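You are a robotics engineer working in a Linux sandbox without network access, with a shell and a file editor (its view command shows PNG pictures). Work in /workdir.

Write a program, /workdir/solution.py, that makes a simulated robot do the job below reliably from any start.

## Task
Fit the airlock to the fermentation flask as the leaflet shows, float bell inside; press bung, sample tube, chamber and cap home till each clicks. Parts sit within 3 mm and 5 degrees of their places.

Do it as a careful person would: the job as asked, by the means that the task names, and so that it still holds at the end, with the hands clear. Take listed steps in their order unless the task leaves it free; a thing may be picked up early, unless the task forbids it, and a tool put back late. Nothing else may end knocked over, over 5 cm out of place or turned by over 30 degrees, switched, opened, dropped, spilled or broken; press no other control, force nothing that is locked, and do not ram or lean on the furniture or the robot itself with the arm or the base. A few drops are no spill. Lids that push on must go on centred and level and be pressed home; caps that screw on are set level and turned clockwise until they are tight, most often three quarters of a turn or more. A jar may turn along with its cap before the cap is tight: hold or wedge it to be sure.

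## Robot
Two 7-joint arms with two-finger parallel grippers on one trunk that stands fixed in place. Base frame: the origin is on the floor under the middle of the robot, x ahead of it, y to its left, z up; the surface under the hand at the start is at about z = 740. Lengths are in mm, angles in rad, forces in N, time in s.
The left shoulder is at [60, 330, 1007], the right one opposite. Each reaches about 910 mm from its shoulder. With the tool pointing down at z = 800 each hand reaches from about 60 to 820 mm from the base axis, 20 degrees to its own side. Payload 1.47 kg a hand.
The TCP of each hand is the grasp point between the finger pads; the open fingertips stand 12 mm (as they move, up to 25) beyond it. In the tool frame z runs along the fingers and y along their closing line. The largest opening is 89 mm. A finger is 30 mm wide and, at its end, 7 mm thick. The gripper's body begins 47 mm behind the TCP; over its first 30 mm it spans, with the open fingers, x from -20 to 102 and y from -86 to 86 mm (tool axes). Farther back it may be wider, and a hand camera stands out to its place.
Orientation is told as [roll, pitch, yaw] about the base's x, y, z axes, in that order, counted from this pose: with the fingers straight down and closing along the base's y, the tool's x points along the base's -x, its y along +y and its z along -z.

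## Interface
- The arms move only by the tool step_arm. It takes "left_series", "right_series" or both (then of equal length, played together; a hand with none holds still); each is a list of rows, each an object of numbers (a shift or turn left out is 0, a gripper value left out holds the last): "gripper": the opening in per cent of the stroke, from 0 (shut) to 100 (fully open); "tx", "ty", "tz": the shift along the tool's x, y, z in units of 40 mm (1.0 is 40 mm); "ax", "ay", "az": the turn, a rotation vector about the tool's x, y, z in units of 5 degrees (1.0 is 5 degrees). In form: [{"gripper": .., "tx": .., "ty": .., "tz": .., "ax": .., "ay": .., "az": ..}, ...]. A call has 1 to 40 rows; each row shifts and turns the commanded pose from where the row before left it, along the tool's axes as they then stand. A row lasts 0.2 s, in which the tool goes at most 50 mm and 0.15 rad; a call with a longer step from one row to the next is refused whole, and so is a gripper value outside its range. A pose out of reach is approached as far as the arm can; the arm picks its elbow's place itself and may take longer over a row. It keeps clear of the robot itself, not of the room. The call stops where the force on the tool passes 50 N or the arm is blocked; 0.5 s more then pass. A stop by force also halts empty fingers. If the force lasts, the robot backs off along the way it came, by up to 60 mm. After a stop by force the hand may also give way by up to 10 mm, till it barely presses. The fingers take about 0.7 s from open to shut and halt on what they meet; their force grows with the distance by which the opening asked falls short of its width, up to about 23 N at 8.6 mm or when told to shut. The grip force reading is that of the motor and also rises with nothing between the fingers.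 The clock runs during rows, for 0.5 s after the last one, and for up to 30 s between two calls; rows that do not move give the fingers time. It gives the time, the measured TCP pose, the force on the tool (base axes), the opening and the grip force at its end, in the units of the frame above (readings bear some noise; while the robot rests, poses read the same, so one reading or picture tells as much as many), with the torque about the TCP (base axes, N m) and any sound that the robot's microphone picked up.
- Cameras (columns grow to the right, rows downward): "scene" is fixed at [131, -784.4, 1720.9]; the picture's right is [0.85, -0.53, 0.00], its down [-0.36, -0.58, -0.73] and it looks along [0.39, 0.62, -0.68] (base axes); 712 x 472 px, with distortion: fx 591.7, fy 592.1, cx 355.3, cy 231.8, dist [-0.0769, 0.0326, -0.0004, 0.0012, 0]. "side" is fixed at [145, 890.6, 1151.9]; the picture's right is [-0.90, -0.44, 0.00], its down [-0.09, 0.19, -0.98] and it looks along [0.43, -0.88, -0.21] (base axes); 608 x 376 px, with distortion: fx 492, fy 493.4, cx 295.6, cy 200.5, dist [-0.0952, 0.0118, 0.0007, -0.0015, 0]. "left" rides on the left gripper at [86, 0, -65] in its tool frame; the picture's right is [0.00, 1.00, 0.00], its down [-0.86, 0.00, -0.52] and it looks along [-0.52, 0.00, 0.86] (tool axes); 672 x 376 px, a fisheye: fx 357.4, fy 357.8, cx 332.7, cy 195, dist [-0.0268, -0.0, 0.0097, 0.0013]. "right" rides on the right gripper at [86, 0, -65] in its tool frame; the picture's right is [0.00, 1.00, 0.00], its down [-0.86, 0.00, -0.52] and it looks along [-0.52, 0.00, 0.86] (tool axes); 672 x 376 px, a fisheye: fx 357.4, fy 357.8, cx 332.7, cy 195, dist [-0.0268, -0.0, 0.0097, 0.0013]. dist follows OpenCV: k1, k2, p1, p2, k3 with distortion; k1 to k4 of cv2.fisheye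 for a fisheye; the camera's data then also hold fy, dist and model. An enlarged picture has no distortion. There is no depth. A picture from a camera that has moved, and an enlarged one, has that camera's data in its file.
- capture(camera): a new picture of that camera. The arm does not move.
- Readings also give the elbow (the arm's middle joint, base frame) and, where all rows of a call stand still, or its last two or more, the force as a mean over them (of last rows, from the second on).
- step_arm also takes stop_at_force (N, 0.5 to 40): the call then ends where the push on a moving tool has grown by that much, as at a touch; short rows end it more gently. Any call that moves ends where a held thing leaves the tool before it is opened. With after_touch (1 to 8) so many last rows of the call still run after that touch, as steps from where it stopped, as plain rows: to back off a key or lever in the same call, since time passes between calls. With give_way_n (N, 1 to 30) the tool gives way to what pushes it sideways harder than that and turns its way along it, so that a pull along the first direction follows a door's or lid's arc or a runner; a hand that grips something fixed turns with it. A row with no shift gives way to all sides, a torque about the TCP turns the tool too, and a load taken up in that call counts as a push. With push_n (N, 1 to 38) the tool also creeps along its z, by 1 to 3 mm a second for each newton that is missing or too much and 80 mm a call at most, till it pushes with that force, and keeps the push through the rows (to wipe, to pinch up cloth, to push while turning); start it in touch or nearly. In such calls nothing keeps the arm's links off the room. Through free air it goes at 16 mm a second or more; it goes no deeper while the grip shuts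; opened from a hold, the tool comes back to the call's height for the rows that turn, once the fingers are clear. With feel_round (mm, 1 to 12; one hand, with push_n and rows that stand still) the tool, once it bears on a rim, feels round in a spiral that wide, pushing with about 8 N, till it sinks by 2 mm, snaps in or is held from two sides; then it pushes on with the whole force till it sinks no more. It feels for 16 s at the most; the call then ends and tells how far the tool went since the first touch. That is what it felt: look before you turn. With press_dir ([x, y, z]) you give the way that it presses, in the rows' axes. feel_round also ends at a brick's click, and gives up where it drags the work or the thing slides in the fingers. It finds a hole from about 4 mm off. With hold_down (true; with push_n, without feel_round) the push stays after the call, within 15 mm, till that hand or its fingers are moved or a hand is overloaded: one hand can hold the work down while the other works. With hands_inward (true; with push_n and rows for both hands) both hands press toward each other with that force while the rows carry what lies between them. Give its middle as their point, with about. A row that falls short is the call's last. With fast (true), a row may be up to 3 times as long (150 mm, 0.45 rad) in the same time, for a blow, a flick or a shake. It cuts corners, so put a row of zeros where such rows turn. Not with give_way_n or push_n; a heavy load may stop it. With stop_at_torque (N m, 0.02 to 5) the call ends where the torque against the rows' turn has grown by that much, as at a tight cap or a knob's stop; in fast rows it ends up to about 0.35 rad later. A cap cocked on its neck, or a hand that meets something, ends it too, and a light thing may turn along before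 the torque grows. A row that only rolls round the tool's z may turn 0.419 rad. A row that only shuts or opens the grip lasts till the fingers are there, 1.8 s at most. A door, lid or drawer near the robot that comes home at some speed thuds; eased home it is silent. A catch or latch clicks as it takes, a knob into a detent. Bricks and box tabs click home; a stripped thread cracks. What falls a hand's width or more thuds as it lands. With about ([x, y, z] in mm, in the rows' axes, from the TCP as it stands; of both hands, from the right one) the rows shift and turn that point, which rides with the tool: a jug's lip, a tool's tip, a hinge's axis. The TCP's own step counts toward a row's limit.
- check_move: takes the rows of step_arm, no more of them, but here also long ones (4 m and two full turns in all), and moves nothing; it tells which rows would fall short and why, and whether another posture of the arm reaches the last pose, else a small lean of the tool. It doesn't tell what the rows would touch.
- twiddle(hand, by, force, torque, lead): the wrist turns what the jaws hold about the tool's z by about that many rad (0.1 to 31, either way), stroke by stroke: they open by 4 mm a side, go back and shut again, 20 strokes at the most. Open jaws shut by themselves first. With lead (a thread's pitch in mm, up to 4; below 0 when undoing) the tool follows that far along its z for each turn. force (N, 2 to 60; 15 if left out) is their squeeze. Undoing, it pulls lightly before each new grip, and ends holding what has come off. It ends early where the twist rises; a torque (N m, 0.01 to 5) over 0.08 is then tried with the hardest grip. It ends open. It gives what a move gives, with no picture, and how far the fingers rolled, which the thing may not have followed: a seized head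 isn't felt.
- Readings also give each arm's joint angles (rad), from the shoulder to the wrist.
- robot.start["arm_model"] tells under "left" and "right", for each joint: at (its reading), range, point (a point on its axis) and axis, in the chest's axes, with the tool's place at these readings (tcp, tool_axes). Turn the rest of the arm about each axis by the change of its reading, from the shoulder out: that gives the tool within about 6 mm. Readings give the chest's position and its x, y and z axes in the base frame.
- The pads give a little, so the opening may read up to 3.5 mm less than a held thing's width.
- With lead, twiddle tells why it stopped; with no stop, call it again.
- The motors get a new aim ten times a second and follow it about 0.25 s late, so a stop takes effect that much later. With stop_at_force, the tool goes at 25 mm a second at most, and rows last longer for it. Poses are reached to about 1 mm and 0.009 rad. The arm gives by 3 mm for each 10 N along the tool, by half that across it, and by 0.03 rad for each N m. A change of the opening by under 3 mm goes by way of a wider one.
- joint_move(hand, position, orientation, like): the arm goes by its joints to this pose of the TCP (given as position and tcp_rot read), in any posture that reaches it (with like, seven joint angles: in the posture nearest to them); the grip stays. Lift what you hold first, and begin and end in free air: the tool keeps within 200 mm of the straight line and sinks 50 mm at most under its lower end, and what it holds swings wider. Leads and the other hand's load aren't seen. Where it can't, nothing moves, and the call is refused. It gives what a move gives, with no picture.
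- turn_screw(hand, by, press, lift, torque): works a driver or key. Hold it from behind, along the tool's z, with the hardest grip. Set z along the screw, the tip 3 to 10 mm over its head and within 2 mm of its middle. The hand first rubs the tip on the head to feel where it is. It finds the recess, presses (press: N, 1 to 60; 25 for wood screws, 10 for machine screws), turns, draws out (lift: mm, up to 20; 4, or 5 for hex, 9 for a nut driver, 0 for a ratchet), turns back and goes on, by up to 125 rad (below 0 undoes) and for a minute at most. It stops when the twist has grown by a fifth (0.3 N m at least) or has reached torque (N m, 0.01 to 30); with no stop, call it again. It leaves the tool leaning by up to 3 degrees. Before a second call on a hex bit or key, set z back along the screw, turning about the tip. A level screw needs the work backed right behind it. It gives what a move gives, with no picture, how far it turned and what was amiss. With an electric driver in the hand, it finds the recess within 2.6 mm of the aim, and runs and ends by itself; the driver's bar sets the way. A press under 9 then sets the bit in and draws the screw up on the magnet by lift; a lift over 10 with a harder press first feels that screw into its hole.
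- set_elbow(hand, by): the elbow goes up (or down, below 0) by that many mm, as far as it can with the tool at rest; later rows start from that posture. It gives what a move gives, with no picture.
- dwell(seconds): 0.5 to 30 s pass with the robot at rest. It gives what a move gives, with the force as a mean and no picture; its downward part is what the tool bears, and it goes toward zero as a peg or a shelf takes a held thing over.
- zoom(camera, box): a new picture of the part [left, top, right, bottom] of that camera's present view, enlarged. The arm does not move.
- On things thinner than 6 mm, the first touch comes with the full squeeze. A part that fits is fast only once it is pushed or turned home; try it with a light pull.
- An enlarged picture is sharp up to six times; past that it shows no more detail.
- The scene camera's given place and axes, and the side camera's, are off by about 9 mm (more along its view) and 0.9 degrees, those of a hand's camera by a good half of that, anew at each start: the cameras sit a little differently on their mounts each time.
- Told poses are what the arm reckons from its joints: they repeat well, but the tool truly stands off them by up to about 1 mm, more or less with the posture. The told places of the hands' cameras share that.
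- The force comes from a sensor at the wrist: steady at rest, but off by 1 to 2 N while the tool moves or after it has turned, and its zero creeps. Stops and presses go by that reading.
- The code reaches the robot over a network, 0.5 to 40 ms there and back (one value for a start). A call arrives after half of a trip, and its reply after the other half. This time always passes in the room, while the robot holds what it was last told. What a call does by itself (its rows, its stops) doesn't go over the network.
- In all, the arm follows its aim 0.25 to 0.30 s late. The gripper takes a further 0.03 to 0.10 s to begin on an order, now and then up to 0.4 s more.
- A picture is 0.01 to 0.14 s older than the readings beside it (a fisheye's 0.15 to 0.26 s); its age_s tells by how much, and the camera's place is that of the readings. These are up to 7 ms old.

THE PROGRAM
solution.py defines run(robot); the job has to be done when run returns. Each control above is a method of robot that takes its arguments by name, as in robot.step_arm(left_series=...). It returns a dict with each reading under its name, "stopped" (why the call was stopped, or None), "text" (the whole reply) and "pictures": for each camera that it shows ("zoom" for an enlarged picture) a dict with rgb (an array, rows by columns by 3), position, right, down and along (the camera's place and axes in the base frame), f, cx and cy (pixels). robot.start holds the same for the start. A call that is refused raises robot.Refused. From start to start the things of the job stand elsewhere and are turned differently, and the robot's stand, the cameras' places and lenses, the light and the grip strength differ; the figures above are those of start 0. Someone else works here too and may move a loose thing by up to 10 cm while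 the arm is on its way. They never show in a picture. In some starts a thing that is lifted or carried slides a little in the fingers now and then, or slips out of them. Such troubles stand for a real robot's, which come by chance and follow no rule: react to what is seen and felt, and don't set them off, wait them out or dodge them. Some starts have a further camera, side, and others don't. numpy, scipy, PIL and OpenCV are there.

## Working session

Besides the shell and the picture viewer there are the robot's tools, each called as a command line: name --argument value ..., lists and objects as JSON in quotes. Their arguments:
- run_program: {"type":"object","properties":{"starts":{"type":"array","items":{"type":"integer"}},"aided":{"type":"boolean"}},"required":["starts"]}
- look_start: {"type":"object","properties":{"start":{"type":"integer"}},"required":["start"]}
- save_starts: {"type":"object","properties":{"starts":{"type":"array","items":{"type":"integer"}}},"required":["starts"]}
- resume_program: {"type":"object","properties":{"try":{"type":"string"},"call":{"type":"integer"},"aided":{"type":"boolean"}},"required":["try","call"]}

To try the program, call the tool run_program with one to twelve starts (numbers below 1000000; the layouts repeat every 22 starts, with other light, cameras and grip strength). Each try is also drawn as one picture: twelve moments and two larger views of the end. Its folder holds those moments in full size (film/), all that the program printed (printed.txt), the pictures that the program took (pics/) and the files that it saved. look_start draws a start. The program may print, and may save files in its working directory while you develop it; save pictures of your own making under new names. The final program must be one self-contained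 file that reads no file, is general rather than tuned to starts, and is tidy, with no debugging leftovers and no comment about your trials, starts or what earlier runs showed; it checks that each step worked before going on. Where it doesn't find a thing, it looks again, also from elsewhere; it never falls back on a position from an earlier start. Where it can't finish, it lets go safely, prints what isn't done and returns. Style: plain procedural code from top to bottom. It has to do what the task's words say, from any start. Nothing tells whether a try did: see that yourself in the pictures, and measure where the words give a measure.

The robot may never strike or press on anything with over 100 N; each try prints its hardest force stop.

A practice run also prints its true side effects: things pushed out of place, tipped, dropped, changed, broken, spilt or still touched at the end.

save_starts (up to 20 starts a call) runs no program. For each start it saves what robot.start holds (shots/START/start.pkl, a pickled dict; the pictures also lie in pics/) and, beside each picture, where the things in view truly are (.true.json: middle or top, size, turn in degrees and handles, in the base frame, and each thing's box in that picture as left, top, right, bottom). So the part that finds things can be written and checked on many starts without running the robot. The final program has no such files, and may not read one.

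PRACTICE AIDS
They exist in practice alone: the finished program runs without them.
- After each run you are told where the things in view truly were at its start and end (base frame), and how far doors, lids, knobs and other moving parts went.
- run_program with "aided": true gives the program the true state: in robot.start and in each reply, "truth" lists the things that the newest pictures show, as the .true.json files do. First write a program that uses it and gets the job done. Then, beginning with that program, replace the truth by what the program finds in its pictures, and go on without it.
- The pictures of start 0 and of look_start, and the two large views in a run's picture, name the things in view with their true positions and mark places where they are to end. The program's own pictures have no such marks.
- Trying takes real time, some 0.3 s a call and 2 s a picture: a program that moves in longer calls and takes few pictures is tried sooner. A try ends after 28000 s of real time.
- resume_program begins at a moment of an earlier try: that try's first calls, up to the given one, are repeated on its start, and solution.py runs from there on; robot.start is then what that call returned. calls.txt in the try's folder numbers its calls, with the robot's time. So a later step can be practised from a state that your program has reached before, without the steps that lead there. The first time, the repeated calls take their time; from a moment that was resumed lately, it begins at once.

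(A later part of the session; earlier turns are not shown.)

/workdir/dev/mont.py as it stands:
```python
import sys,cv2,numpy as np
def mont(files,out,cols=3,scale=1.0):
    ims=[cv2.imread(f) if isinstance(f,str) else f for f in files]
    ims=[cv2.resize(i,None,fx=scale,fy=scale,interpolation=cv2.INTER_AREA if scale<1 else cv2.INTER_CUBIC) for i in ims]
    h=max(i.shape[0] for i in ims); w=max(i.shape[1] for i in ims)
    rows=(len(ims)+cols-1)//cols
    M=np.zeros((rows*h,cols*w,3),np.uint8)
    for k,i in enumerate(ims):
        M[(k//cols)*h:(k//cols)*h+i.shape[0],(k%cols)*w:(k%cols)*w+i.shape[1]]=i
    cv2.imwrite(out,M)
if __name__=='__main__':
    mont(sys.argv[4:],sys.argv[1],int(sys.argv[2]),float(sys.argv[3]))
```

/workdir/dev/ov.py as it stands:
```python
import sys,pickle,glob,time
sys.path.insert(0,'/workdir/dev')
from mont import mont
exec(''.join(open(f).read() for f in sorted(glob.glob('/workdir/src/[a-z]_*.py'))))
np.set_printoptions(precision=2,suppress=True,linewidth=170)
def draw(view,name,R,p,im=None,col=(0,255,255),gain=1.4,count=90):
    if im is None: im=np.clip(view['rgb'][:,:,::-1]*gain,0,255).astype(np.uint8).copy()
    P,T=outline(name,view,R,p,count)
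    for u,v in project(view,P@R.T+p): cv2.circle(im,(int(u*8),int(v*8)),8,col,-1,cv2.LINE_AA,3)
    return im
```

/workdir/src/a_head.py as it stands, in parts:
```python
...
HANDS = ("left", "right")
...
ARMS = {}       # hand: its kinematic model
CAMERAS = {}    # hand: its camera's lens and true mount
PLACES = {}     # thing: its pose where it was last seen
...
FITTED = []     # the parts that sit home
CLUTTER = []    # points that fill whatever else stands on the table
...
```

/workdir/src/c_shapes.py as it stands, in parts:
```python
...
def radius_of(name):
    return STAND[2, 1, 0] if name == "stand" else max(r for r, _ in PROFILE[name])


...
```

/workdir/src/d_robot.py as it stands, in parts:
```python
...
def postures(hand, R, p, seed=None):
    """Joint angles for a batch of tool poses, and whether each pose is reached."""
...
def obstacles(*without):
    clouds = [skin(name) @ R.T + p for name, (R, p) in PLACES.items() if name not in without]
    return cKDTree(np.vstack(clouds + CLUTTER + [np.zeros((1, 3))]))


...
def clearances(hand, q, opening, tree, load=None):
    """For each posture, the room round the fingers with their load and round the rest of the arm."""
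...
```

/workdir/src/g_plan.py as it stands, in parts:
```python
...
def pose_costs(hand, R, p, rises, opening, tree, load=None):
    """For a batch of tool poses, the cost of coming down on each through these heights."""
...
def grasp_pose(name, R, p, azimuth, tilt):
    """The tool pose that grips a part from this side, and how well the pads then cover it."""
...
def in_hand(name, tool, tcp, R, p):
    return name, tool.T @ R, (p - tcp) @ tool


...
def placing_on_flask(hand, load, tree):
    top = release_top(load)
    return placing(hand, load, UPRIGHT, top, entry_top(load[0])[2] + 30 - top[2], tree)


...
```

run_program --starts '[3,4,5,6,7,8,9,10,11,12,13,14]' --aided true

```text
start 3: the program ran to its end; ended at 66 s after 47 calls; force stops 0; side effects: none; picture: runs/015_start3/film.png
truly, at the start (base frame, mm): fermentation flask middle [633.0, 258.0, 822.0], turned -100.0 degrees; float bell middle [793.0, 273.0, 757.0], turned 158.0 degrees; silicone bung middle [464.0, 312.0, 756.0], turned 131.0 degrees; sample tube middle [626.0, -52.0, 825.0], turned -85.0 degrees; airlock chamber middle [631.0, -122.0, 909.0], turned -85.0 degrees; airlock cap middle [792.0, 127.0, 746.0], turned -62.0 degrees; gas sachet middle [625.0, 580.0, 792.0], turned -90.0 degrees; sachet stand middle [625.0, 580.0, 755.0], turned -90.0 degrees; tube stand middle [629.0, -87.0, 807.0], turned -85.0 degrees; culture dish middle [615.0, 710.0, 747.0], turned -75.0 degrees
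truly, at the end (base frame, mm): fermentation flask middle [633.0, 258.0, 822.0], turned -100.0 degrees; float bell middle [793.0, 273.0, 757.0], turned 158.0 degrees; silicone bung middle [454.0, 345.0, 764.0], turned 169.0 degrees; sample tube middle [626.0, -52.0, 825.0], turned -85.0 degrees; airlock chamber middle [631.0, -122.0, 909.0], turned -85.0 degrees; airlock cap middle [792.0, 127.0, 746.0], turned -62.0 degrees; gas sachet middle [625.0, 580.0, 792.0], turned -90.0 degrees
bung: stopped in row 8 (left hand): the held thing left the tool; the commanded pose is now the measured one
bung: no hand can take the bung to the flask
bung: no hand can take the bung to the flask
Not done: bung, tube, chamber, bell, cap - the bung would not go in
RESULT []

start 4: the program ran to its end; ended at 171 s after 133 calls; force stops 0; side effects: none; picture: runs/015_start4/film.png
truly, at the start (base frame, mm): fermentation flask middle [674.0, 365.0, 822.0], turned -115.0 degrees; float bell middle [476.0, 219.0, 757.0], turned 88.0 degrees; silicone bung middle [623.0, 145.0, 756.0], turned -155.0 degrees; sample tube middle [619.0, -48.0, 825.0], turned -84.0 degrees; airlock chamber middle [627.0, -117.0, 909.0], turned -84.0 degrees; airlock cap middle [737.0, -35.0, 746.0], turned 1.0 degrees; tube stand middle [623.0, -82.0, 807.0], turned -84.0 degrees
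truly, at the end (base frame, mm): fermentation flask middle [696.0, 289.0, 822.0], turned -114.0 degrees; float bell middle [476.0, 219.0, 757.0], turned 88.0 degrees; silicone bung middle [696.0, 289.0, 905.0], turned -165.0 degrees; sample tube middle [708.0, 292.0, 871.0], turned -9.0 degrees; airlock chamber middle [686.0, 287.0, 955.0], turned -39.0 degrees; airlock cap middle [737.0, -35.0, 746.0], turned 1.0 degrees; airlock leaflet middle [885.0, 177.0, 873.0], turned -92.0 degrees; gas sachet middle [575.0, 580.0, 792.0], turned -90.0 degrees
bung: the flask is not where it was
bell: no hand can take the bell to the flask
bell: no hand can take the bell to the flask
bell: no hand can take the bell to the flask
Not done: bell, cap - the bell would not go in
RESULT ['bung', 'tube', 'chamber']

start 5: the program ran to its end; ended at 260 s after 180 calls; force stops 0; side effects: none; picture: runs/015_start5/film.png
truly, at the start (base frame, mm): fermentation flask middle [624.0, 16.0, 822.0], turned 102.0 degrees; float bell middle [610.0, 299.0, 757.0], turned -113.0 degrees; silicone bung middle [748.0, 143.0, 756.0], turned 21.0 degrees; sample tube middle [659.0, -154.0, 825.0], turned -96.0 degrees; airlock chamber middle [652.0, -224.0, 909.0], turned -96.0 degrees; airlock cap middle [570.0, 219.0, 746.0], turned 144.0 degrees
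truly, at the end (base frame, mm): fermentation flask middle [624.0, 16.0, 822.0], turned 102.0 degrees; float bell middle [610.0, 299.0, 757.0], turned -113.0 degrees; silicone bung middle [624.0, 16.0, 905.0], turned 19.0 degrees; sample tube middle [612.0, 11.0, 871.0], turned 16.0 degrees; airlock chamber middle [566.0, -45.0, 758.0], turned 32.0 degrees; airlock cap middle [570.0, 219.0, 746.0], turned 144.0 degrees; tube stand middle [655.0, -189.0, 807.0], turned -96.0 degrees; gas sachet middle [525.0, 480.0, 792.0], turned -90.0 degrees; culture dish middle [515.0, 610.0, 747.0], turned -75.0 degrees; clamp nut middle [490.0, 715.0, 748.0], turned 0.0 degrees; airlock leaflet middle [913.0, 111.0, 873.0], turned -89.0 degrees
chamber: stopped in row 12 (right hand): the held thing left the tool; the commanded pose is now the measured one
chamber: not found: chamber
chamber: not found: chamber
Not done: chamber, bell, cap - the chamber would not go in
RESULT ['bung', 'tube']

start 6: the program ran to its end; ended at 240 s after 175 calls; force stops 0; side effects: none; picture: runs/015_start6/film.png
truly, at the start (base frame, mm): fermentation flask middle [701.0, 40.0, 822.0], turned -63.0 degrees; float bell middle [533.0, 25.0, 757.0], turned -91.0 degrees; silicone bung middle [416.0, 216.0, 756.0], turned -133.0 degrees; sample tube middle [632.0, -211.0, 825.0], turned -110.0 degrees; airlock chamber middle [608.0, -277.0, 909.0], turned -110.0 degrees; airlock cap middle [464.0, -105.0, 746.0], turned -164.0 degrees; gas sachet middle [525.0, 430.0, 792.0], turned -90.0 degrees; tube stand middle [620.0, -244.0, 807.0], turned -110.0 degrees; sachet stand middle [525.0, 430.0, 755.0], turned -90.0 degrees
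truly, at the end (base frame, mm): fermentation flask middle [701.0, 40.0, 822.0], turned -63.0 degrees; float bell middle [689.0, 43.0, 978.0], turned -25.0 degrees; silicone bung middle [701.0, 40.0, 905.0], turned 165.0 degrees; sample tube middle [713.0, 36.0, 871.0], turned 10.0 degrees; airlock chamber middle [692.0, 42.0, 955.0], turned -79.0 degrees; airlock cap middle [692.0, 42.0, 1005.0], turned -104.0 degrees; gas sachet middle [525.0, 430.0, 792.0], turned -90.0 degrees; clamp nut middle [490.0, 665.0, 748.0], turned 0.0 degrees; culture dish middle [515.0, 560.0, 747.0], turned -75.0 degrees
RESULT ['bung', 'tube', 'chamber', 'bell', 'cap']

start 7: the program ran to its end; ended at 180 s after 134 calls; force stops 0; side effects: none; picture: runs/015_start7/film.png
truly, at the start (base frame, mm): fermentation flask middle [722.0, -76.0, 822.0], turned 93.0 degrees; float bell middle [696.0, 33.0, 757.0], turned -133.0 degrees; silicone bung middle [722.0, 220.0, 756.0], turned -171.0 degrees; sample tube middle [666.0, -187.0, 825.0], turned -86.0 degrees; airlock chamber middle [671.0, -257.0, 909.0], turned -86.0 degrees; airlock cap middle [480.0, 46.0, 746.0], turned 179.0 degrees; gas sachet middle [575.0, 380.0, 792.0], turned -90.0 degrees
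truly, at the end (base frame, mm): fermentation flask middle [722.0, -76.0, 822.0], turned 93.0 degrees; float bell middle [696.0, 33.0, 757.0], turned -133.0 degrees; silicone bung middle [722.0, -76.0, 905.0], turned 87.0 degrees; sample tube middle [721.0, -89.0, 871.0], turned -12.0 degrees; airlock chamber middle [722.0, -66.0, 955.0], turned -71.0 degrees; airlock cap middle [480.0, 46.0, 746.0], turned 179.0 degrees; tube stand middle [668.0, -222.0, 807.0], turned -86.0 degrees; airlock leaflet middle [978.0, -3.0, 873.0], turned -90.0 degrees; clamp nut middle [540.0, 615.0, 748.0], turned 0.0 degrees
bung: the bung is not where it was
bell: no hand can take the bell to the flask
bell: no hand can take the bell to the flask
bell: no hand can take the bell to the flask
Not done: bell, cap - the bell would not go in
RESULT ['bung', 'tube', 'chamber']

start 8: the program ran to its end; ended at 233 s after 171 calls; force stops 0; side effects: none; picture: runs/015_start8/film.png
truly, at the start (base frame, mm): fermentation flask middle [595.0, 117.0, 822.0], turned -86.0 degrees; float bell middle [554.0, 249.0, 757.0], turned -165.0 degrees; silicone bung middle [670.0, 340.0, 756.0], turned 114.0 degrees; sample tube middle [626.0, -125.0, 825.0], turned -106.0 degrees; airlock chamber middle [606.0, -192.0, 909.0], turned -106.0 degrees; airlock cap middle [683.0, -23.0, 746.0], turned -96.0 degrees; tube stand middle [616.0, -158.0, 807.0], turned -106.0 degrees
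truly, at the end (base frame, mm): fermentation flask middle [595.0, 117.0, 822.0], turned -86.0 degrees; float bell middle [592.0, 127.0, 978.0], turned -175.0 degrees; silicone bung middle [595.0, 117.0, 905.0], turned 104.0 degrees; sample tube middle [598.0, 105.0, 871.0], turned 13.0 degrees; airlock chamber middle [592.0, 127.0, 955.0], turned -76.0 degrees; airlock cap middle [592.0, 127.0, 1005.0], turned -140.0 degrees; gas sachet middle [575.0, 530.0, 792.0], turned -90.0 degrees
RESULT ['bung', 'tube', 'chamber', 'bell', 'cap']

start 9: the program ran to its end; ended at 232 s after 175 calls; force stops 0; side effects: none; picture: runs/015_start9/film.png
truly, at the start (base frame, mm): fermentation flask middle [705.0, -40.0, 822.0], turned 64.0 degrees; float bell middle [565.0, 257.0, 757.0], turned -127.0 degrees; silicone bung middle [510.0, -7.0, 756.0], turned -142.0 degrees; sample tube middle [683.0, -214.0, 825.0], turned -63.0 degrees; airlock chamber middle [715.0, -276.0, 909.0], turned -63.0 degrees; airlock cap middle [716.0, 115.0, 746.0], turned 13.0 degrees
truly, at the end (base frame, mm): fermentation flask middle [706.0, -40.0, 822.0], turned 64.0 degrees; float bell middle [700.0, -48.0, 978.0], turned -137.0 degrees; silicone bung middle [706.0, -40.0, 905.0], turned -120.0 degrees; sample tube middle [712.0, -29.0, 871.0], turned 13.0 degrees; airlock chamber middle [701.0, -48.0, 955.0], turned -33.0 degrees; airlock cap middle [701.0, -48.0, 1005.0], turned 44.0 degrees
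RESULT ['bung', 'tube', 'chamber', 'bell', 'cap']

start 10: the program ran to its end; ended at 192 s after 133 calls; force stops 0; side effects: none; picture: runs/015_start10/film.png
truly, at the start (base frame, mm): fermentation flask middle [523.0, -135.0, 822.0], turned -178.0 degrees; float bell middle [784.0, 12.0, 757.0], turned -154.0 degrees; silicone bung middle [584.0, 54.0, 756.0], turned -40.0 degrees; sample tube middle [657.0, -66.0, 825.0], turned -83.0 degrees; airlock chamber middle [665.0, -135.0, 909.0], turned -83.0 degrees; airlock cap middle [740.0, -255.0, 746.0], turned -100.0 degrees
truly, at the end (base frame, mm): fermentation flask middle [523.0, -135.0, 822.0], turned -178.0 degrees; float bell middle [718.0, -6.0, 757.0], turned -141.0 degrees; silicone bung middle [523.0, -135.0, 905.0], turned -75.0 degrees; sample tube middle [520.0, -123.0, 871.0], turned -80.0 degrees; airlock chamber middle [526.0, -145.0, 955.0], turned -89.0 degrees; airlock cap middle [740.0, -255.0, 746.0], turned -100.0 degrees; tube stand middle [661.0, -101.0, 807.0], turned -83.0 degrees
bell: the bell is not where it was
bell: no hand can take the bell to the flask
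bell: no hand can take the bell to the flask
Not done: bell, cap - the bell would not go in
RESULT ['bung', 'tube', 'chamber']

start 11: the program ran to its end; ended at 234 s after 171 calls; force stops 0; side effects: none; picture: runs/015_start11/film.png
truly, at the start (base frame, mm): fermentation flask middle [468.0, 97.0, 822.0], turned -133.0 degrees; float bell middle [590.0, -29.0, 757.0], turned -98.0 degrees; silicone bung middle [437.0, -111.0, 756.0], turned 54.0 degrees; sample tube middle [596.0, -147.0, 825.0], turned -103.0 degrees; airlock chamber middle [581.0, -215.0, 909.0], turned -103.0 degrees; airlock cap middle [632.0, 30.0, 746.0], turned -106.0 degrees; tube stand middle [589.0, -181.0, 807.0], turned -103.0 degrees
truly, at the end (base frame, mm): fermentation flask middle [468.0, 97.0, 822.0], turned -133.0 degrees; float bell middle [474.0, 105.0, 978.0], turned -117.0 degrees; silicone bung middle [468.0, 97.0, 905.0], turned 60.0 degrees; sample tube middle [462.0, 86.0, 871.0], turned -58.0 degrees; airlock chamber middle [473.0, 106.0, 955.0], turned -73.0 degrees; airlock cap middle [473.0, 106.0, 1005.0], turned -121.0 degrees; gas sachet middle [525.0, 480.0, 792.0], turned -90.0 degrees; culture dish middle [515.0, 610.0, 747.0], turned -75.0 degrees; clamp nut middle [490.0, 715.0, 748.0], turned 0.0 degrees
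RESULT ['bung', 'tube', 'chamber', 'bell', 'cap']

start 12: the program ran to its end; ended at 165 s after 121 calls; force stops 0; side effects: lock chamber is still touched; picture: runs/015_start12/film.png
truly, at the start (base frame, mm): fermentation flask middle [612.0, 85.0, 822.0], turned -60.0 degrees; float bell middle [679.0, 259.0, 757.0], turned -46.0 degrees; silicone bung middle [758.0, 269.0, 756.0], turned 73.0 degrees; sample tube middle [603.0, -94.0, 825.0], turned -67.0 degrees; airlock chamber middle [631.0, -158.0, 909.0], turned -67.0 degrees; airlock cap middle [775.0, 46.0, 746.0], turned -124.0 degrees; tube stand middle [617.0, -126.0, 807.0], turned -67.0 degrees
truly, at the end (base frame, mm): fermentation flask middle [612.0, 85.0, 822.0], turned -60.0 degrees; float bell middle [679.0, 259.0, 757.0], turned -46.0 degrees; silicone bung middle [612.0, 85.0, 905.0], turned 49.0 degrees; sample tube middle [604.0, 75.0, 871.0], turned -22.0 degrees; airlock chamber middle [599.0, 73.0, 1056.0], turned -36.0 degrees; airlock cap middle [775.0, 46.0, 746.0], turned -124.0 degrees; tube stand middle [617.0, -126.0, 807.0], turned -67.0 degrees
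chamber: the chamber met something over the flask
chamber: the chamber met something over the flask
chamber: the chamber met something over the flask
Not done: chamber, bell, cap - the chamber would not go in
RESULT ['bung', 'tube']

start 13: the program ran to its end; ended at 72 s after 47 calls; force stops 0; side effects: none; picture: runs/015_start13/film.png
truly, at the start (base frame, mm): fermentation flask middle [642.0, 86.0, 822.0], turned -117.0 degrees; float bell middle [679.0, 236.0, 757.0], turned -173.0 degrees; silicone bung middle [693.0, 319.0, 756.0], turned -113.0 degrees; sample tube middle [679.0, -219.0, 825.0], turned -77.0 degrees; airlock chamber middle [695.0, -287.0, 909.0], turned -77.0 degrees; airlock cap middle [504.0, 61.0, 746.0], turned 12.0 degrees
truly, at the end (base frame, mm): fermentation flask middle [642.0, 86.0, 822.0], turned -117.0 degrees; float bell middle [679.0, 236.0, 757.0], turned -173.0 degrees; silicone bung middle [712.0, 339.0, 764.0], turned -100.0 degrees; sample tube middle [679.0, -219.0, 825.0], turned -77.0 degrees; airlock chamber middle [695.0, -287.0, 909.0], turned -77.0 degrees; airlock cap middle [504.0, 61.0, 746.0], turned 12.0 degrees; gas sachet middle [575.0, 430.0, 792.0], turned -90.0 degrees; sachet stand middle [575.0, 430.0, 755.0], turned -90.0 degrees; jar cover middle [720.0, 475.0, 758.0], turned -90.0 degrees; culture dish middle [565.0, 560.0, 747.0], turned -75.0 degrees
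bung: stopped in row 11 (left hand): the held thing left the tool; the commanded pose is now the measured one
bung: no hand can take the bung to the flask
bung: no hand can take the bung to the flask
Not done: bung, tube, chamber, bell, cap - the bung would not go in
RESULT []

start 14: the program ran to its end; ended at 213 s after 161 calls; force stops 0; side effects: none; picture: runs/015_start14/film.png
truly, at the start (base frame, mm): fermentation flask middle [537.0, 370.0, 822.0], turned 75.0 degrees; float bell middle [653.0, 281.0, 757.0], turned 62.0 degrees; silicone bung middle [521.0, 228.0, 756.0], turned -109.0 degrees; sample tube middle [636.0, 111.0, 825.0], turned -83.0 degrees; airlock chamber middle [644.0, 42.0, 909.0], turned -83.0 degrees; airlock cap middle [623.0, 210.0, 746.0], turned 34.0 degrees; tube stand middle [640.0, 76.0, 807.0], turned -83.0 degrees; gas sachet middle [575.0, 580.0, 792.0], turned -90.0 degrees
truly, at the end (base frame, mm): fermentation flask middle [537.0, 370.0, 822.0], turned 75.0 degrees; float bell middle [544.0, 363.0, 978.0], turned -27.0 degrees; silicone bung middle [537.0, 370.0, 905.0], turned -45.0 degrees; sample tube middle [528.0, 379.0, 871.0], turned -38.0 degrees; airlock chamber middle [544.0, 363.0, 955.0], turned -53.0 degrees; airlock cap middle [544.0, 363.0, 1005.0], turned 67.0 degrees; gas sachet middle [575.0, 580.0, 792.0], turned -90.0 degrees
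RESULT ['bung', 'tube', 'chamber', 'bell', 'cap']
```

```bash
cd /workdir && grep -A45 "assemble \['tube" runs/015_start12/log.txt | cut -c1-220 | grep -v tcp; echo; grep -A40 "assemble \['chamber" runs/015_start6/log.txt | cut -c1-220
```

```text
[115|85] assemble ['tube'] ->  cpu 2.8
[115|85] find_lost [] ->  cpu 0.0
[115|85] plan_grasp ['chamber'] -> ('right', np.int64(15), 10) cpu 0.9
[129|91]    fit28 chamber 0.89 n530 [ 630.  -158.1  960.6] d[-1.3  1.4 -0. ] tilt 0.3 err [-1.3  0.  -0.4] tilt 0 cpu 0.1
[132|93]    fit29 chamber 0.91 n544 [ 630.4 -158.   960.6] d[ 0.5  0.1 -0. ] tilt 0.2 err [-0.7  0.1 -0.4] tilt 0 cpu 0.1
[134|95]    fit30 chamber 0.86 n557 [ 630.8 -158.1  960.9] d[ 0.4 -0.1  0.3] tilt 0.2 err [-0.3  0.  -0.1] tilt 0 cpu 0.1
[141|101] grip ['chamber'] -> right cpu 1.5
[143|102]       top [ 630.5 -158.1 1003.7] F [-0.2  0.  -0.1] 34.3
[143|103]    fit31 chamber 0.83 n502 [ 630.1 -158.4 1003.6] d[-0.4 -0.3 -0.2] tilt 0.5 err [-1.2 -0.2 -0.4] tilt 0 cpu 0.2
[143|103] lift ['right'] ->  cpu 0.3
[147|105]    fit32 chamber 0.85 n500 [ 586.3   60.5 1060.3] d[0. 0. 0.] tilt 0.3 err [-1.  -0.6  0.3] tilt 0 cpu 0.2
[147|106]    fit33 flask 1.00 n128 [610.6  84.1 903.9] d[-0.2  0.1 -0.3] tilt 0.0 err [-1.4 -0.9 -0.6] tilt 0 cpu 0.1
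[147|107]    fit34 bung 0.89 n168 [611.   84.  920.7] d[-0.  -0.5  0.3] tilt 0.3 err [-0.9 -1.1 -0.3] tilt 0 cpu 0.6
[150|108]    STOP stopped in row 8 (right hand): the force on the tool changed by as much as was asked; the commanded pose now l [0.2 0.  0.1] [-0.2  0.   1.7]
[150|108]       top [ 599.3   72.9 1047.2] F [-0.2  0.   1.7] 34.3
[150|108] TROUBLE in line_up the chamber met something over the flask
[152|109] find_lost [] ->  cpu 0.0
[154|111]    fit35 chamber 0.83 n488 [ 585.6   60.3 1059.7] d[0.5 0.8 0. ] tilt 2.1 err [-0.5 -0.2 -0.3] tilt 2 cpu 0.2
[154|112]    fit36 flask 1.00 n127 [610.5  84.1 903.6] d[-0.1 -0.1 -0.3] tilt 0.0 err [-1.5 -0.9 -0.9] tilt 0 cpu 0.1
[154|113]    fit37 bung 0.92 n167 [611.1  83.9 920.3] d[ 0.1 -0.  -0.3] tilt 0.3 err [-0.9 -1.1 -0.7] tilt 0 cpu 0.5
[157|114]    STOP stopped in row 7 (right hand): the force on the tool changed by as much as was asked; the commanded pose now l [-0.3  0.2 -0.1] [0.5 0.6 1.1]
[157|114]       top [ 598.5   73.6 1047.2] F [0.5 0.6 1.1] 34.3
[157|114] TROUBLE in line_up the chamber met something over the flask
[158|115] find_lost [] ->  cpu 0.0
[160|117]    fit38 chamber 0.84 n473 [ 585.5   60.5 1059.7] d[0.6 0.8 0. ] tilt 2.1 err [-0.9 -0.9 -0.3] tilt 2 cpu 0.2
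[160|118]    fit39 flask 0.99 n127 [610.4  84.3 903.4] d[-0.1  0.2 -0.2] tilt 0.0 err [-1.6 -0.7 -1.1] tilt 0 cpu 0.0
[160|119]    fit40 bung 0.87 n160 [611.   84.1 920.5] d[ 0.1 -0.1  0.1] tilt 0.2 err [-0.9 -1.  -0.5] tilt 0 cpu 0.5
[163|120]    STOP stopped in row 8 (right hand): the force on the tool changed by as much as was asked; the commanded pose now l [-0.1 -0.1  0. ] [ 0.3  0.2 -0.4]
[163|120]       top [ 599.3   74.3 1047.5] F [ 0.3  0.2 -0.4] 34.3
[163|120] TROUBLE in line_up the chamber met something over the flask
[165|121] TROUBLE in assemble the chamber would not go in
[165|121] END ['bung', 'tube'] cpu 14

[159|116] assemble ['chamber'] ->  cpu 3.3
[159|116] find_lost [] ->  cpu 0.0
[159|116] plan_grasp ['bell'] -> ('left', np.int64(-75), 20) cpu 0.9
[168|119]       tcp [ 340.1 -590.  1149.8] miss [ 0.1  0.  -0.2] [-1.1 -3.8 -2.8] F [ 0.6 -0.4  0.3] q [-0.9 -0.4  0.1  2.   0.1  1.4 -0. ]
[174|121]    fit37 bell 0.98 n256 [531.8  25.5 775.1] d[0.1 1.8 0.2] tilt 0.2 err [-1.3  0.5  0.6] tilt 0 cpu 0.1
[176|122]       tcp [532.3  23.8 813. ] miss [-0.1  0.7  0.9] [ 5.6 -1.4 -0.6] F [-0.1  0.1  0. ] q [ 0.1  0.4  0.5  2.1  0.1  0.4 -0.9]
[176|123]    fit38 bell 0.98 n261 [532.4  26.4 775.6] d[0.6 0.9 0.5] tilt 0.4 err [-0.6  1.5  1.1] tilt 0 cpu 0.1
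[177|124]       tcp [533.7  23.9 794.8] miss [ 0.7 -0.2  0.2] [-3.3 -2.8 -0.9] F [0.1 0.2 0.2] q [ 0.1  0.5  0.5  2.1  0.1  0.4 -1. ]
[177|125]    fit39 bell 0.97 n263 [532.2  25.3 775.2] d[-0.2 -1.1 -0.4] tilt 0.3 err [-0.8  0.4  0.7] tilt 0 cpu 0.1
[178|126]       tcp [532.9  22.5 794.1] miss [ 0.1 -0.5 -0.1] [ 3.7  5.9 -0.3] F [ 0.2 -0.1  0. ] q [ 0.1  0.5  0.5  2.1  0.1  0.4 -0.9]
[179|127]       tcp [532.4  23.3 793.8] miss [-0.4  0.3 -0.4] [-2.8 -4.7  7.8] F [ 0.  -0.2 -0.1] q [ 0.1  0.5  0.5  2.1  0.1  0.4 -0.9]
[180|128]       tcp [532.6  23.3 793.8] miss [-0.2  0.3 -0.4] [-1.9 -4.4 -0.2] F [-0.1 -0.2  0.1] q [ 0.1  0.5  0.5  2.1  0.1  0.4 -1. ]
[181|129] grip ['bell'] -> left cpu 1.4
[184|130]       top [532.6  25.8 825.3] F [-0.1  0.1 -0.3] 20.9
[184|131]    fit40 bell 0.71 n236 [532.8  25.  828.2] d[ 0.2 -0.9  2.9] tilt 3.2 err [ 0.4 -1.1  3.7] tilt 0 cpu 0.1
[184|131] lift ['left'] ->  cpu 0.2
[189|133]    fit41 bell 0.74 n232 [ 648.1   54.2 1075.7] d[-0.2 -0.  -0.3] tilt 3.2 err [ 1.2 -0.6  3.2] tilt 1 cpu 0.1
[189|134]    fit42 flask 0.85 n124 [700.   38.8 904.7] d[-0.4 -0.3 -0.1] tilt 0.0 err [-1.  -1.2  0.2] tilt 0 cpu 0.1
[189|135]    fit43 chamber 0.88 n460 [ 690.8   42.1 1007. ] d[-0.1  0.9  0.4] tilt 0.2 err [-1.1 -0.   0. ] tilt 0 cpu 0.1
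[192|136]       top [ 681.2   44.8 1050.3] F [0.  0.  0.3] 20.9
[192|137]    fit44 bell 0.75 n232 [ 681.2   44.8 1050.4] d[0. 0. 0.] tilt 0.2 err [ 1.2 -0.3  2.9] tilt 2 cpu 0.1
[192|138]    fit45 chamber 0.85 n382 [ 691.    42.  1007.1] d[ 0.2 -0.1  0.1] tilt 0.2 err [-1.1 -0.2  0.1] tilt 0 cpu 0.1
[193|139]       top [ 691.4   41.7 1047.2] F [ 0.1  0.1 -0.3] 20.9
[193|139] line_up ['left'] ->  cpu 0.9
[195|140]       top [ 691.1   42.1 1021.1] F [ 0.3 -0.1 -0.1] 20.9
[198|143]    fit46 bell 0.93 n248 [688.3  42.6 994.9] d[-2.7  0.6 -0.2] tilt 0.2 err [-0.7 -0.5 -0.6] tilt 0 cpu 0.1
[198|143] insert ['left'] ->  cpu 0.1
[198|143] assemble ['bell'] ->  cpu 2.6
[198|143] find_lost [] ->  cpu 0.0
[198|143] plan_grasp ['cap'] -> ('left', np.int64(-90), 20) cpu 0.8
[205|146]    fit47 cap 0.97 n229 [ 464.1 -104.9  753.1] d[1.  2.3 0.1] tilt 0.2 err [0.1 0.1 0.6] tilt 0 cpu 0.1
[207|147]       tcp [ 464.6 -108.6  789.4] miss [ 0.5 -0.7  0.8] [2.1 4.7 0.5] F [0.1 0.1 0.3] q [ 0.2  0.6  0.6  1.9 -0.2  0.4 -0.8]
[207|148]    fit48 cap 0.91 n231 [ 464.3 -105.2  753.1] d[ 0.1 -0.2 -0. ] tilt 0.3 err [ 0.2 -0.2  0.6] tilt 0 cpu 0.1
[208|149]       tcp [ 464.  -108.2  769.4] miss [-0.2 -0.1 -0.7] [-1.9 -1.9 -1.1] F [-0.2 -0.1 -0.3] q [ 0.2  0.7  0.6  2.  -0.2  0.4 -0.8]
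[208|150]    fit49 cap 0.92 n230 [ 463.8 -105.8  752.2] d[-0.4 -0.7 -0.9] tilt 0.3 err [-0.2 -0.8 -0.3] tilt 0 cpu 0.1
[209|151]       tcp [ 463.5 -108.5  769.6] miss [-0.3  0.8  0.2] [-1.9 -2.8  1.2] F [-0.2 -0.2 -0.1] q [ 0.2  0.7  0.6  2.  -0.2  0.4 -0.8]
[210|152]       tcp [ 463.7 -109.5  769.8] miss [-0.1 -0.2  0.4] [-1.9 -2.8  1.2] F [ 0.1 -0.1  0. ] q [ 0.2  0.7  0.6  2.  -0.2  0.4 -0.7]
[211|153] grip ['cap'] -> left cpu 1.3
[214|154]       top [ 463.9 -106.4  802. ] F [ 0.   0.  -0.2] 41.4
[214|155]    fit50 cap 0.93 n219 [ 463.9 -105.8  803.3] d[-0.1  0.7  1.3] tilt 0.4 err [-0.2  0.3 -0.2] tilt 0 cpu 0.1
[214|155] lift ['left'] ->  cpu 0.2
```

```bash
cd /workdir && grep -h "tcp" runs/015_start*/log.txt | awk '{print}' | python3 -c "
import sys,re,numpy as np
M=[]
for l in sys.stdin:
    m=re.findall(r'\[([^\]\[|]*)\]',l)
    v=[np.array(x.split(),float) for x in m]
    M.append((np.linalg.norm(v[1]),l))
d=np.array([m[0] for m in M]); print(len(d),np.percentile(d,[50,75,90,97,100]))
for a,l in sorted(M,key=lambda m:-m[0])[:25]: print(l.rstrip())
"; grep -B2 -A22 "plan_grasp \['cap" runs/015_start8/log.txt | cut -c1-200
```

```text
259 [0.678233   0.87176092 1.06770783 1.3108266  3.74966665]
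[200|143]       tcp [690.  -21.4 771.8] miss [ 1.4 -1.1  3.3] [-3.9 -4.6  0.9] F [-0.3  0.2 -0.3] q [ 0.4  1.1  0.2  1.  -0.3  0.9  1. ]
[200|145]       tcp [689.  -21.2 770.2] miss [ 0.5 -0.4  1.8] [ 0.3 -8.7  1.4] F [0.2 0.1 0.1] q [ 0.5  1.   0.2  1.1 -0.3  0.9  1. ]
[82|60]       tcp [656.5 -68.  972.5] miss [-0.2 -0.3  1.6] [-1.2  5.5  0.1] F [-1.   0.1 -0.3] q [ 0.3  0.7  0.4  1.3 -0.2  0.9 -0.1]
[138|96]       tcp [ 579.8 -215.8  951.4] miss [ 0.9 -0.7  1. ] [-1.5  1.7 -1.2] F [0.1 0.  0.3] q [-0.1  0.2  0.4  1.8 -0.1  1.1  0. ]
[172|118]       tcp [782.7  10.8 850.7] miss [ 0.2 -0.5  1.3] [4.3 4.  3. ] F [-0.1 -0.3 -0.3] q [ 0.3  0.9  0.1  1.2 -0.1  0.5 -0.1]
[92|69]       tcp [ 595.1 -146.1  905.8] miss [-1.1  0.1 -0.8] [-6.   7.1 -2.7] F [ 0.2  0.2 -0.2] q [ 0.4  0.8  0.4  1.3 -0.1  0.9 -0.6]
[160|123]       tcp [566.1 256.9 792.3] miss [-0.6 -0.9 -0.8] [1.3 1.4 0.9] F [ 0.3  0.1 -0.3] q [ 0.7  1.1  0.3  1.  -0.4  0.7  0.3]
[44|33]       tcp [623.4 142.9 840.7] miss [0.4 0.8 1. ] [-4.4 -0.9  3.2] F [-0.7  0.  -0.6] q [ 0.1  0.6  0.3  1.7 -0.2  0.9  0.2]
[118|89]       tcp [ 664.7 -186.5  908.4] miss [-0.4 -0.3  1.2] [-1.7 -1.   1.6] F [ 0.1  0.2 -0.3] q [ 0.   0.6  0.4  1.5 -0.6  1.1  1.7]
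[47|35]       tcp [761.5 270.  781.7] miss [1.1 0.3 0.5] [-4.9 -6.5 -4.5] F [ 0.1 -0.1  0.1] q [-0.   0.9  0.2  1.3 -0.2  0.8  0.2]
[45|32]       tcp [692.9 319.  802.4] miss [ 0.7 -0.5 -0.9] [ 4.6 -2.   1.6] F [ 0.  -0.1 -0.1] q [-0.1  0.7  0.1  1.5 -0.1  0.9 -1. ]
[49|37]       tcp [623.3 145.1 779.4] miss [ 0.3  0.9 -0.8] [ 2.6 -5.9  3.2] F [-0.1  0.2 -0.1] q [ 0.1  0.7  0.3  1.7 -0.2  0.8  0.2]
[54|43]       tcp [623.8 144.2 779.3] miss [ 0.4 -0.2 -1.1] [ 0.  -0.   0.2] F [-0.1 -0.1  0. ] q [ 0.1  0.7  0.3  1.7 -0.2  0.8  0.2]
[117|87]       tcp [ 665.7 -185.6  906.6] miss [ 0.3  1.1 -0.3] [-1.7 -1.   1.6] F [-0.1 -0.1 -0.1] q [ 0.   0.6  0.4  1.5 -0.6  1.1  1.7]
[207|147]       tcp [ 464.6 -108.6  789.4] miss [ 0.5 -0.7  0.8] [2.1 4.7 0.5] F [0.1 0.1 0.3] q [ 0.2  0.6  0.6  1.9 -0.2  0.4 -0.8]
[133|91]       tcp [ 578.8 -216.   991.5] miss [-0.2 -0.9 -0.7] [-2.4  1.4 -1.2] F [-0.1 -0.1  0.1] q [-0.1  0.2  0.4  1.7 -0.1  1.2  0. ]
[176|122]       tcp [532.3  23.8 813. ] miss [-0.1  0.7  0.9] [ 5.6 -1.4 -0.6] F [-0.1  0.1  0. ] q [ 0.1  0.4  0.5  2.1  0.1  0.4 -0.9]
[202|147]       tcp [688.3 -21.  769.5] miss [-0.2 -0.2  1.1] [-4.9 -0.8 -3.1] F [ 0.2 -0.3 -0.2] q [ 0.4  1.   0.2  1.1 -0.3  0.9  1. ]
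[46|34]       tcp [418.6 217.1 804. ] miss [ 1.  -0.5 -0.2] [0.3 2.5 0.5] F [-0.2 -0.1  0.1] q [-0.3 -0.   0.7  2.6 -0.3  0.5  1.4]
[124|88]       tcp [ 341.   590.4 1149.7] miss [ 1.   0.4 -0.3] [-3.9  1.1 -0.1] F [-0.1  0.4  0.1] q [-0.4 -0.4 -0.2  2.  -0.1  1.4  0.1]
[40|32]       tcp [512.8  -6.8 804.8] miss [ 0.2 -0.4  1. ] [ 1.7 -3.  -2. ] F [0.1 0.  0. ] q [ 0.1  0.5  0.5  2.  -0.5  0.5  0.4]
[72|58]       tcp [772.9 254.5 784.6] miss [-0.8 -0.2 -0.7] [ 1.2  1.3 -0.6] F [-0.2 -0.2  0. ] q [ 0.1  1.   0.2  1.1 -0.8  1.   1.7]
[175|120]       tcp [782.7  13.6 812.3] miss [ 0.7  0.7 -0.4] [-0.4 -6.   3.5] F [-0.1  0.  -0.2] q [ 0.3  1.   0.1  1.2 -0.1  0.4 -0.1]
[203|149]       tcp [631.2  30.8 766.3] miss [0.1 0.8 0.7] [-0.3 -4.5 -0.6] F [ 0.2 -0.3  0. ] q [ 0.2  1.   0.5  1.2 -0.5  1.1 -0.2]
[117|84]       tcp [642.9  41.5 993.1] miss [-0.4 -0.7  0.7] [ 4.2 -4.7  2. ] F [-0.1 -0.1  0.1] q [ 0.3  0.7  0.4  1.  -0.2  1.5  0. ]
[189|137] assemble ['bell'] ->  cpu 2.4
[189|137] find_lost [] ->  cpu 0.0
[189|137] plan_grasp ['cap'] -> ('left', np.int64(15), 10) cpu 0.6
[196|140]    fit48 cap 0.86 n232 [683.  -22.5 752.8] d[ 0.8  0.9 -0.1] tilt 0.2 err [-0.   0.5  0.3] tilt 0 cpu 0.1
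[198|141]       tcp [687.7 -20.3 787.2] miss [-0.5  0.8  0.5] [-0.1  0.5  1.8] F [-0.1 -0.1  0.1] q [ 0.4  1.   0.2  1.1 -0.3  1.   1. ]
[198|142]    fit49 cap 0.96 n235 [682.8 -21.9 753. ] d[-0.2  0.6  0.2] tilt 0.3 err [-0.2  1.1  0.5] tilt 0 cpu 0.1
[200|143]       tcp [690.  -21.4 771.8] miss [ 1.4 -1.1  3.3] [-3.9 -4.6  0.9] F [-0.3  0.2 -0.3] q [ 0.4  1.1  0.2  1.  -0.3  0.9  1. ]
[200|144]    fit50 cap 0.91 n235 [683.2 -22.2 753.1] d[ 0.4 -0.3  0.1] tilt 0.2 err [0.2 0.8 0.6] tilt 0 cpu 0.1
[200|145]       tcp [689.  -21.2 770.2] miss [ 0.5 -0.4  1.8] [ 0.3 -8.7  1.4] F [0.2 0.1 0.1] q [ 0.5  1.   0.2  1.1 -0.3  0.9  1. ]
[201|146]       tcp [688.9 -21.5 768.9] miss [ 0.4 -0.7  0.5] [ 4.1  3.7 -0.3] F [ 0.2 -0.1 -0.2] q [ 0.5  1.1  0.2  1.  -0.3  1.   1. ]
[202|147]       tcp [688.3 -21.  769.5] miss [-0.2 -0.2  1.1] [-4.9 -0.8 -3.1] F [ 0.2 -0.3 -0.2] q [ 0.4  1.   0.2  1.1 -0.3  0.9  1. ]
[203|148]       tcp [689.1 -21.  768.5] miss [ 0.6 -0.2  0.1] [ 4.2 -0.4  5.5] F [ 0.2  0.  -0.2] q [ 0.5  1.1  0.2  1.  -0.3  1.   1. ]
[204|149]       tcp [688.4 -20.5 768.7] miss [-0.1  0.3  0.3] [ 0.4 -1.4 -5.2] F [ 0.1  0.  -0.2] q [ 0.4  1.1  0.2  1.1 -0.3  0.9  1. ]
[205|150] grip ['cap'] -> left cpu 1.1
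[208|151]       top [680.7 -20.2 795.5] F [ 0.   0.  -0.1] 41.5
[208|152]    fit51 cap 0.87 n219 [679.9 -20.1 795.8] d[-0.8  0.1  0.3] tilt 0.9 err [-1.2  0.9  0.3] tilt 1 cpu 0.1
[208|152] lift ['left'] ->  cpu 0.2
[213|154]    fit52 cap 0.88 n219 [ 550.9  149.3 1054.8] d[-0. -0.  0.] tilt 0.3 err [-1.1  0.3  0.3] tilt 0 cpu 0.1
[213|155]    fit53 flask 0.97 n111 [592.6 118.2 904.1] d[-0.1 -0.3 -0.1] tilt 0.0 err [-2.4  1.2 -0.4] tilt 0 cpu 0.0
[213|156]    fit54 chamber 0.93 n462 [ 591.3  127.8 1006.4] d[0.1 0.4 0.1] tilt 0.3 err [-1.   0.8 -0.6] tilt 0 cpu 0.1
[216|157]       top [ 579.1  135.6 1026.8] F [ 0.   0.  -0.4] 41.5
[216|158]    fit55 cap 0.89 n219 [ 579.1  135.5 1026.8] d[ 0. -0. -0.] tilt 0.2 err [-0.8  0.5  0.3] tilt 1 cpu 0.1
[216|159]    fit56 chamber 0.88 n377 [ 591.3  127.9 1006.3] d[ 0.   0.1 -0.1] tilt 0.3 err [-1.   0.9 -0.7] tilt 0 cpu 0.1
[217|160]       top [ 591.3  127.5 1024. ] F [ 0.1  0.2 -0.1] 41.5
[217|160] line_up ['left'] ->  cpu 0.7
```

```bash
cd /workdir && python3 dev/mont.py /tmp/a.png 3 0.8 runs/015_start6/f039_bell.jpg runs/015_start6/f040_bell.jpg runs/015_start6/f044_bell.jpg runs/015_start6/f045_chamber.jpg runs/015_start6/f046_bell.jpg runs/015_start8/f044_bell.jpg; grep -h "bell.*err" runs/015_start{8,9,11,14}/log.txt | cut -c1-150; cat > /tmp/t.py <<'E'
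exec(open('/workdir/dev/ov.py').read())
import sys
for run in ('015_start4','015_start7','015_start10'):
    f=sorted(glob.glob(f'/workdir/runs/{run}/state*.pkl'))[-1]
    t,A,C,P,L,H,F,CL=pickle.load(open(f,'rb'))
    ARMS.update(A);CAMERAS.update(C);PLACES.clear();PLACES.update(P);FITTED[:]=F;CLUTTER[:]=CL
    name='bell';(R,p),tree=PLACES[name],obstacles(name)
    print(run,p,PLACES['flask'][1])
    for tilt in range(0,50,10):
        az=np.arange(-150,151,15)
        g=[grasp_pose(name,R,p,a,tilt) for a in az]; tools,tcps,m=map(np.array,zip(*g))
        for hand in HANDS:
            c=pose_costs(hand,tools,tcps,(0,40,100),2*radius_of(name)+18,tree);k=c.argmin()
            on=placing_on_flask(hand,in_hand(name,tools[k],tcps[k],R,p),tree)
            q,re=postures(hand,on[1][None],on[2][None]); cl=clearances(hand,q,31,tree)
            print(tilt,hand,az[k],round(c[k],2),round(on[0],2),m[k],re,cl)
E
python3 /tmp/t.py
```

```text
[12|12]    fit6 bell 0.91 n258 [551.9 247.9 774.9] d[-0.1 -1.2 -0.1] tilt 0.4 err [-2.2 -1.2  0.4] tilt 0 cpu 0.1
[166|116]    fit38 bell 0.96 n268 [552.2 248.8 774.4] d[ 0.3  0.9 -0.5] tilt 0.6 err [-1.9 -0.2 -0.1] tilt 0 cpu 0.1
[168|118]    fit39 bell 0.96 n279 [552.3 249.4 774.7] d[0.1 0.6 0.3] tilt 0.6 err [-1.9  0.4  0.2] tilt 0 cpu 0.1
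[170|120]    fit40 bell 0.99 n283 [552.3 249.4 774.2] d[ 0.   0.  -0.5] tilt 0.6 err [-1.9  0.4 -0.3] tilt 0 cpu 0.1
[176|125]    fit41 bell 0.96 n245 [551.7 249.9 824. ] d[0.  0.4 0.8] tilt 0.5 err [-1.4  1.  -0.5] tilt 1 cpu 0.1
[180|127]    fit42 bell 0.97 n245 [ 552.4  148.7 1076. ] d[ 0.1 -0.1  0.2] tilt 0.1 err [-0.6  1.7 -0.5] tilt 1 cpu 0.1
[182|131]    fit45 bell 0.96 n245 [ 582.3  133.4 1048.7] d[-0.  0. -0.] tilt 0.1 err [-1.7  1.4  0.2] tilt 1 cpu 0.1
[189|137]    fit47 bell 0.85 n266 [590.5 128.  995.2] d[-0.7  0.3  0.9] tilt 0.2 err [-1.6  1.  -0.3] tilt 0 cpu 0.1
[12|11]    fit5 bell 0.89 n256 [564.1 254.5 774.9] d[ 0.2 -1.2 -0.1] tilt 0.3 err [-1.  -2.5  0.4] tilt 0 cpu 0.1
[152|115]    fit38 bell 0.94 n250 [565.  256.3 774.7] d[ 0.9  1.7 -0.3] tilt 0.3 err [-0.1 -0.8  0.2] tilt 0 cpu 0.1
[154|117]    fit39 bell 0.94 n257 [565.1 256.5 775. ] d[0.1 0.2 0.4] tilt 0.2 err [ 0.  -0.5  0.5] tilt 0 cpu 0.1
[156|119]    fit40 bell 0.93 n261 [565.  256.1 774.2] d[-0.1 -0.4 -0.9] tilt 0.3 err [-0.1 -1.  -0.3] tilt 0 cpu 0.1
[164|127]    fit41 bell 0.98 n233 [565.  256.3 824.6] d[-0.2  0.5  0.5] tilt 0.8 err [-0.2 -0.6 -0.9] tilt 1 cpu 0.1
[170|129]    fit42 bell 0.97 n228 [ 661.   -70.7 1077.1] d[-0.2 -0.1 -0. ] tilt 0.2 err [-0.  -0.8 -0.4] tilt 0 cpu 0.1
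[172|133]    fit45 bell 0.97 n228 [ 691.3  -54.1 1049.5] d[0. 0. 0.] tilt 0.3 err [-0.6 -1.  -1. ] tilt 1 cpu 0.1
[179|139]    fit47 bell 0.95 n251 [699.6 -48.5 994.7] d[-0.8  0.4 -0. ] tilt 0.1 err [-0.4 -0.5 -0.8] tilt 0 cpu 0.1
[15|15]    fit7 bell 0.90 n270 [588.5 -28.9 774.9] d[-1.3  0.1 -0.1] tilt 0.3 err [-1.5  0.1  0.4] tilt 0 cpu 0.1
[165|117]    fit38 bell 0.92 n270 [588.4 -28.9 774.2] d[-0.1 -0.1 -0.8] tilt 0.5 err [-1.7 -0.  -0.3] tilt 0 cpu 0.1
[168|119]    fit39 bell 0.97 n281 [588.7 -29.6 773.8] d[ 0.2 -0.7 -0.4] tilt 0.6 err [-1.5 -0.7 -0.7] tilt 0 cpu 0.1
[169|121]    fit40 bell 0.98 n275 [588.3 -29.4 773.8] d[-0.4  0.2  0. ] tilt 0.6 err [-1.9 -0.5 -0.7] tilt 0 cpu 0.1
[176|127]    fit41 bell 0.95 n225 [588.3 -29.2 823.1] d[0.1 0.2 0.1] tilt 0.7 err [-1.9 -0.3 -1.4] tilt 0 cpu 0.1
[181|129]    fit42 bell 0.95 n225 [ 432.7   81.5 1076.1] d[0.1 0.  0.1] tilt 0.4 err [-1.3 -0.3 -1.4] tilt 1 cpu 0.1
[184|133]    fit45 bell 0.96 n226 [ 462.6   99.5 1048.3] d[-0. -0. -0.] tilt 0.2 err [-1.4 -0.5 -1.2] tilt 1 cpu 0.1
[190|139]    fit47 bell 0.81 n266 [472.  104.8 994.3] d[ 0.4 -0.   0.4] tilt 0.3 err [-2.1 -0.2 -1.2] tilt 0 cpu 0.1
[12|13]    fit7 bell 0.89 n247 [651.6 279.8 775. ] d[-0.2 -2.3 -0. ] tilt 0.2 err [-1.5 -1.2  0.5] tilt 0 cpu 0.1
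[149|109]    fit39 bell 0.89 n260 [652.5 280.2 774.5] d[ 1.   0.4 -0.4] tilt 0.4 err [-0.4 -0.9  0. ] tilt 0 cpu 0.1
[152|111]    fit40 bell 0.95 n268 [652.9 281.3 773.9] d[ 0.4  1.1 -0.7] tilt 0.4 err [-0.1  0.1 -0.6] tilt 0 cpu 0.1
[153|113]    fit41 bell 0.95 n273 [652.9 280.2 774.7] d[-0.  -1.   0.8] tilt 0.4 err [-0.1 -0.9  0.2] tilt 0 cpu 0.1
[158|117]    fit42 bell 0.93 n239 [652.6 280.  824.9] d[ 0.  -0.4 -0.1] tilt 0.8 err [-0.2 -0.2 -0.6] tilt 0 cpu 0.1
[164|119]    fit43 bell 0.93 n240 [ 499.4  351.  1076.7] d[-0.  0.  0.] tilt 0.3 err [-0.7  0.  -0.8] tilt 0 cpu 0.1
[167|123]    fit46 bell 0.95 n238 [ 534.3  361.1 1050.6] d[-0. -0. -0.] tilt 0.5 err [-1.6  0.2  0.1] tilt 1 cpu 0.1
[173|129]    fit48 bell 0.98 n258 [542.8 362.6 994.8] d[-0.2 -0.3  0.2] tilt 0.4 err [-1.2 -0.5 -0.7] tilt 0 cpu 0.1
015_start4 [475.41 215.19 739.87] [696.13 287.35 904.32]
0 left -15 0.57 2030.59 4.5 [ True] (array([-1.22]), array([-55.25]))
0 right 60 0.57 2003.59 4.5 [False] (array([108.6]), array([25.84]))
10 left -75 0.64 2026.87 4.0 [ True] (array([0.94]), array([-50.68]))
10 right 60 0.53 2002.62 4.0 [False] (array([297.83]), array([57.86]))
20 left -75 0.76 2012.99 3.5 [ True] (array([0.29]), array([-16.04]))
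20 right 45 0.52 2002.78 3.5 [False] (array([293.24]), array([80.56]))
30 left 75 0.89 2011.09 3.0 [ True] (array([0.84]), array([-10.06]))
30 right 90 0.71 2001.92 3.0 [False] (array([127.76]), array([74.81]))
40 left 60 1.17 2007.06 3.0 [False] (array([146.33]), array([39.98]))
40 right -30 0.91 2002.09 3.0 [False] (array([132.7]), array([101.7]))
015_start7 [695.08  32.02 740.04] [721.75 -76.48 904.84]
0 left -30 2.41 2012.63 5.0 [False] (array([34.33]), array([-15.43]))
0 right 75 3004.35 2025.24 5.0 [False] (array([11.78]), array([-28.19]))
10 left -30 2.47 2007.33 4.0 [False] (array([52.62]), array([6.87]))
10 right -30 3.26 2024.7 4.0 [False] (array([7.96]), array([-43.14]))
20 left -15 1.97 2004.85 3.5 [False] (array([86.1]), array([18.79]))
20 right -15 2.04 2014.64 3.5 [False] (array([4.34]), array([-19.27]))
30 left -105 1.95 2002.32 3.2 [False] (array([203.59]), array([102.25]))
30 right -30 1.5 2002.31 3.2 [False] (array([209.52]), array([43.3]))
40 left -105 0.91 2002.27 3.0 [False] (array([205.86]), array([85.49]))
40 right -30 1.01 2002.24 3.0 [False] (array([207.8]), array([47.61]))
015_start10 [718.38  -7.44 739.96] [ 522.53 -136.52  904.87]
0 left 15 3004.72 2029.93 4.5 [ True] (array([-1.3]), array([-56.5]))
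0 right 30 3011.37 2029.31 4.5 [ True] (array([-1.31]), array([-52.83]))
10 left -75 4.35 2027.22 4.0 [False] (array([-2.41]), array([-53.8]))
10 right 0 1006.02 2026.56 4.0 [ True] (array([0.64]), array([-50.41]))
20 left -75 1.76 2015.7 3.5 [ True] (array([0.22]), array([-24.2]))
20 right -45 1005.49 2012.85 3.5 [ True] (array([0.39]), array([-18.63]))
30 left -75 1.17 2008.72 3.0 [False] (array([82.6]), array([-17.24]))
30 right -45 3.46 2010.87 3.0 [ True] (array([0.88]), array([-10.45]))
40 left -90 1.01 2004.37 3.0 [False] (array([221.08]), array([14.87]))
40 right -45 2.36 2014.84 3.0 [ True] (array([2.26]), array([-21.77]))[ WARN:0@0.019] global loadsave.cpp:275 findDecoder imread_('runs/015_start8/f044_bell.jpg'): can't open/read file: check file path/integrity
Traceback (most recent call last):
  File "/workdir/dev/mont.py", line 12, in <module>
    mont(sys.argv[4:],sys.argv[1],int(sys.argv[2]),float(sys.argv[3]))
    ~~~~^^^^^^^^^^^^^^^^^^^^^^^^^^^^^^^^^^^^^^^^^^^^^^^^^^^^^^^^^^^^^^
  File "/workdir/dev/mont.py", line 4, in mont
    ims=[cv2.resize(i,None,fx=scale,fy=scale,interpolation=cv2.INTER_AREA if scale<1 else cv2.INTER_CUBIC) for i in ims]
         ~~~~~~~~~~^^^^^^^^^^^^^^^^^^^^^^^^^^^^^^^^^^^^^^^^^^^^^^^^^^^^^^^^^^^^^^^^^^^^^^^^^^^^^^^^^^^^^^^
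cv2.error: OpenCV(4.12.0) /io/opencv/modules/imgproc/src/resize.cpp:4208: error: (-215:Assertion failed) !ssize.empty() in function 'resize'
```

View /tmp/a.png

```text
The path /tmp/a.png does not exist. Please provide a valid path.
```

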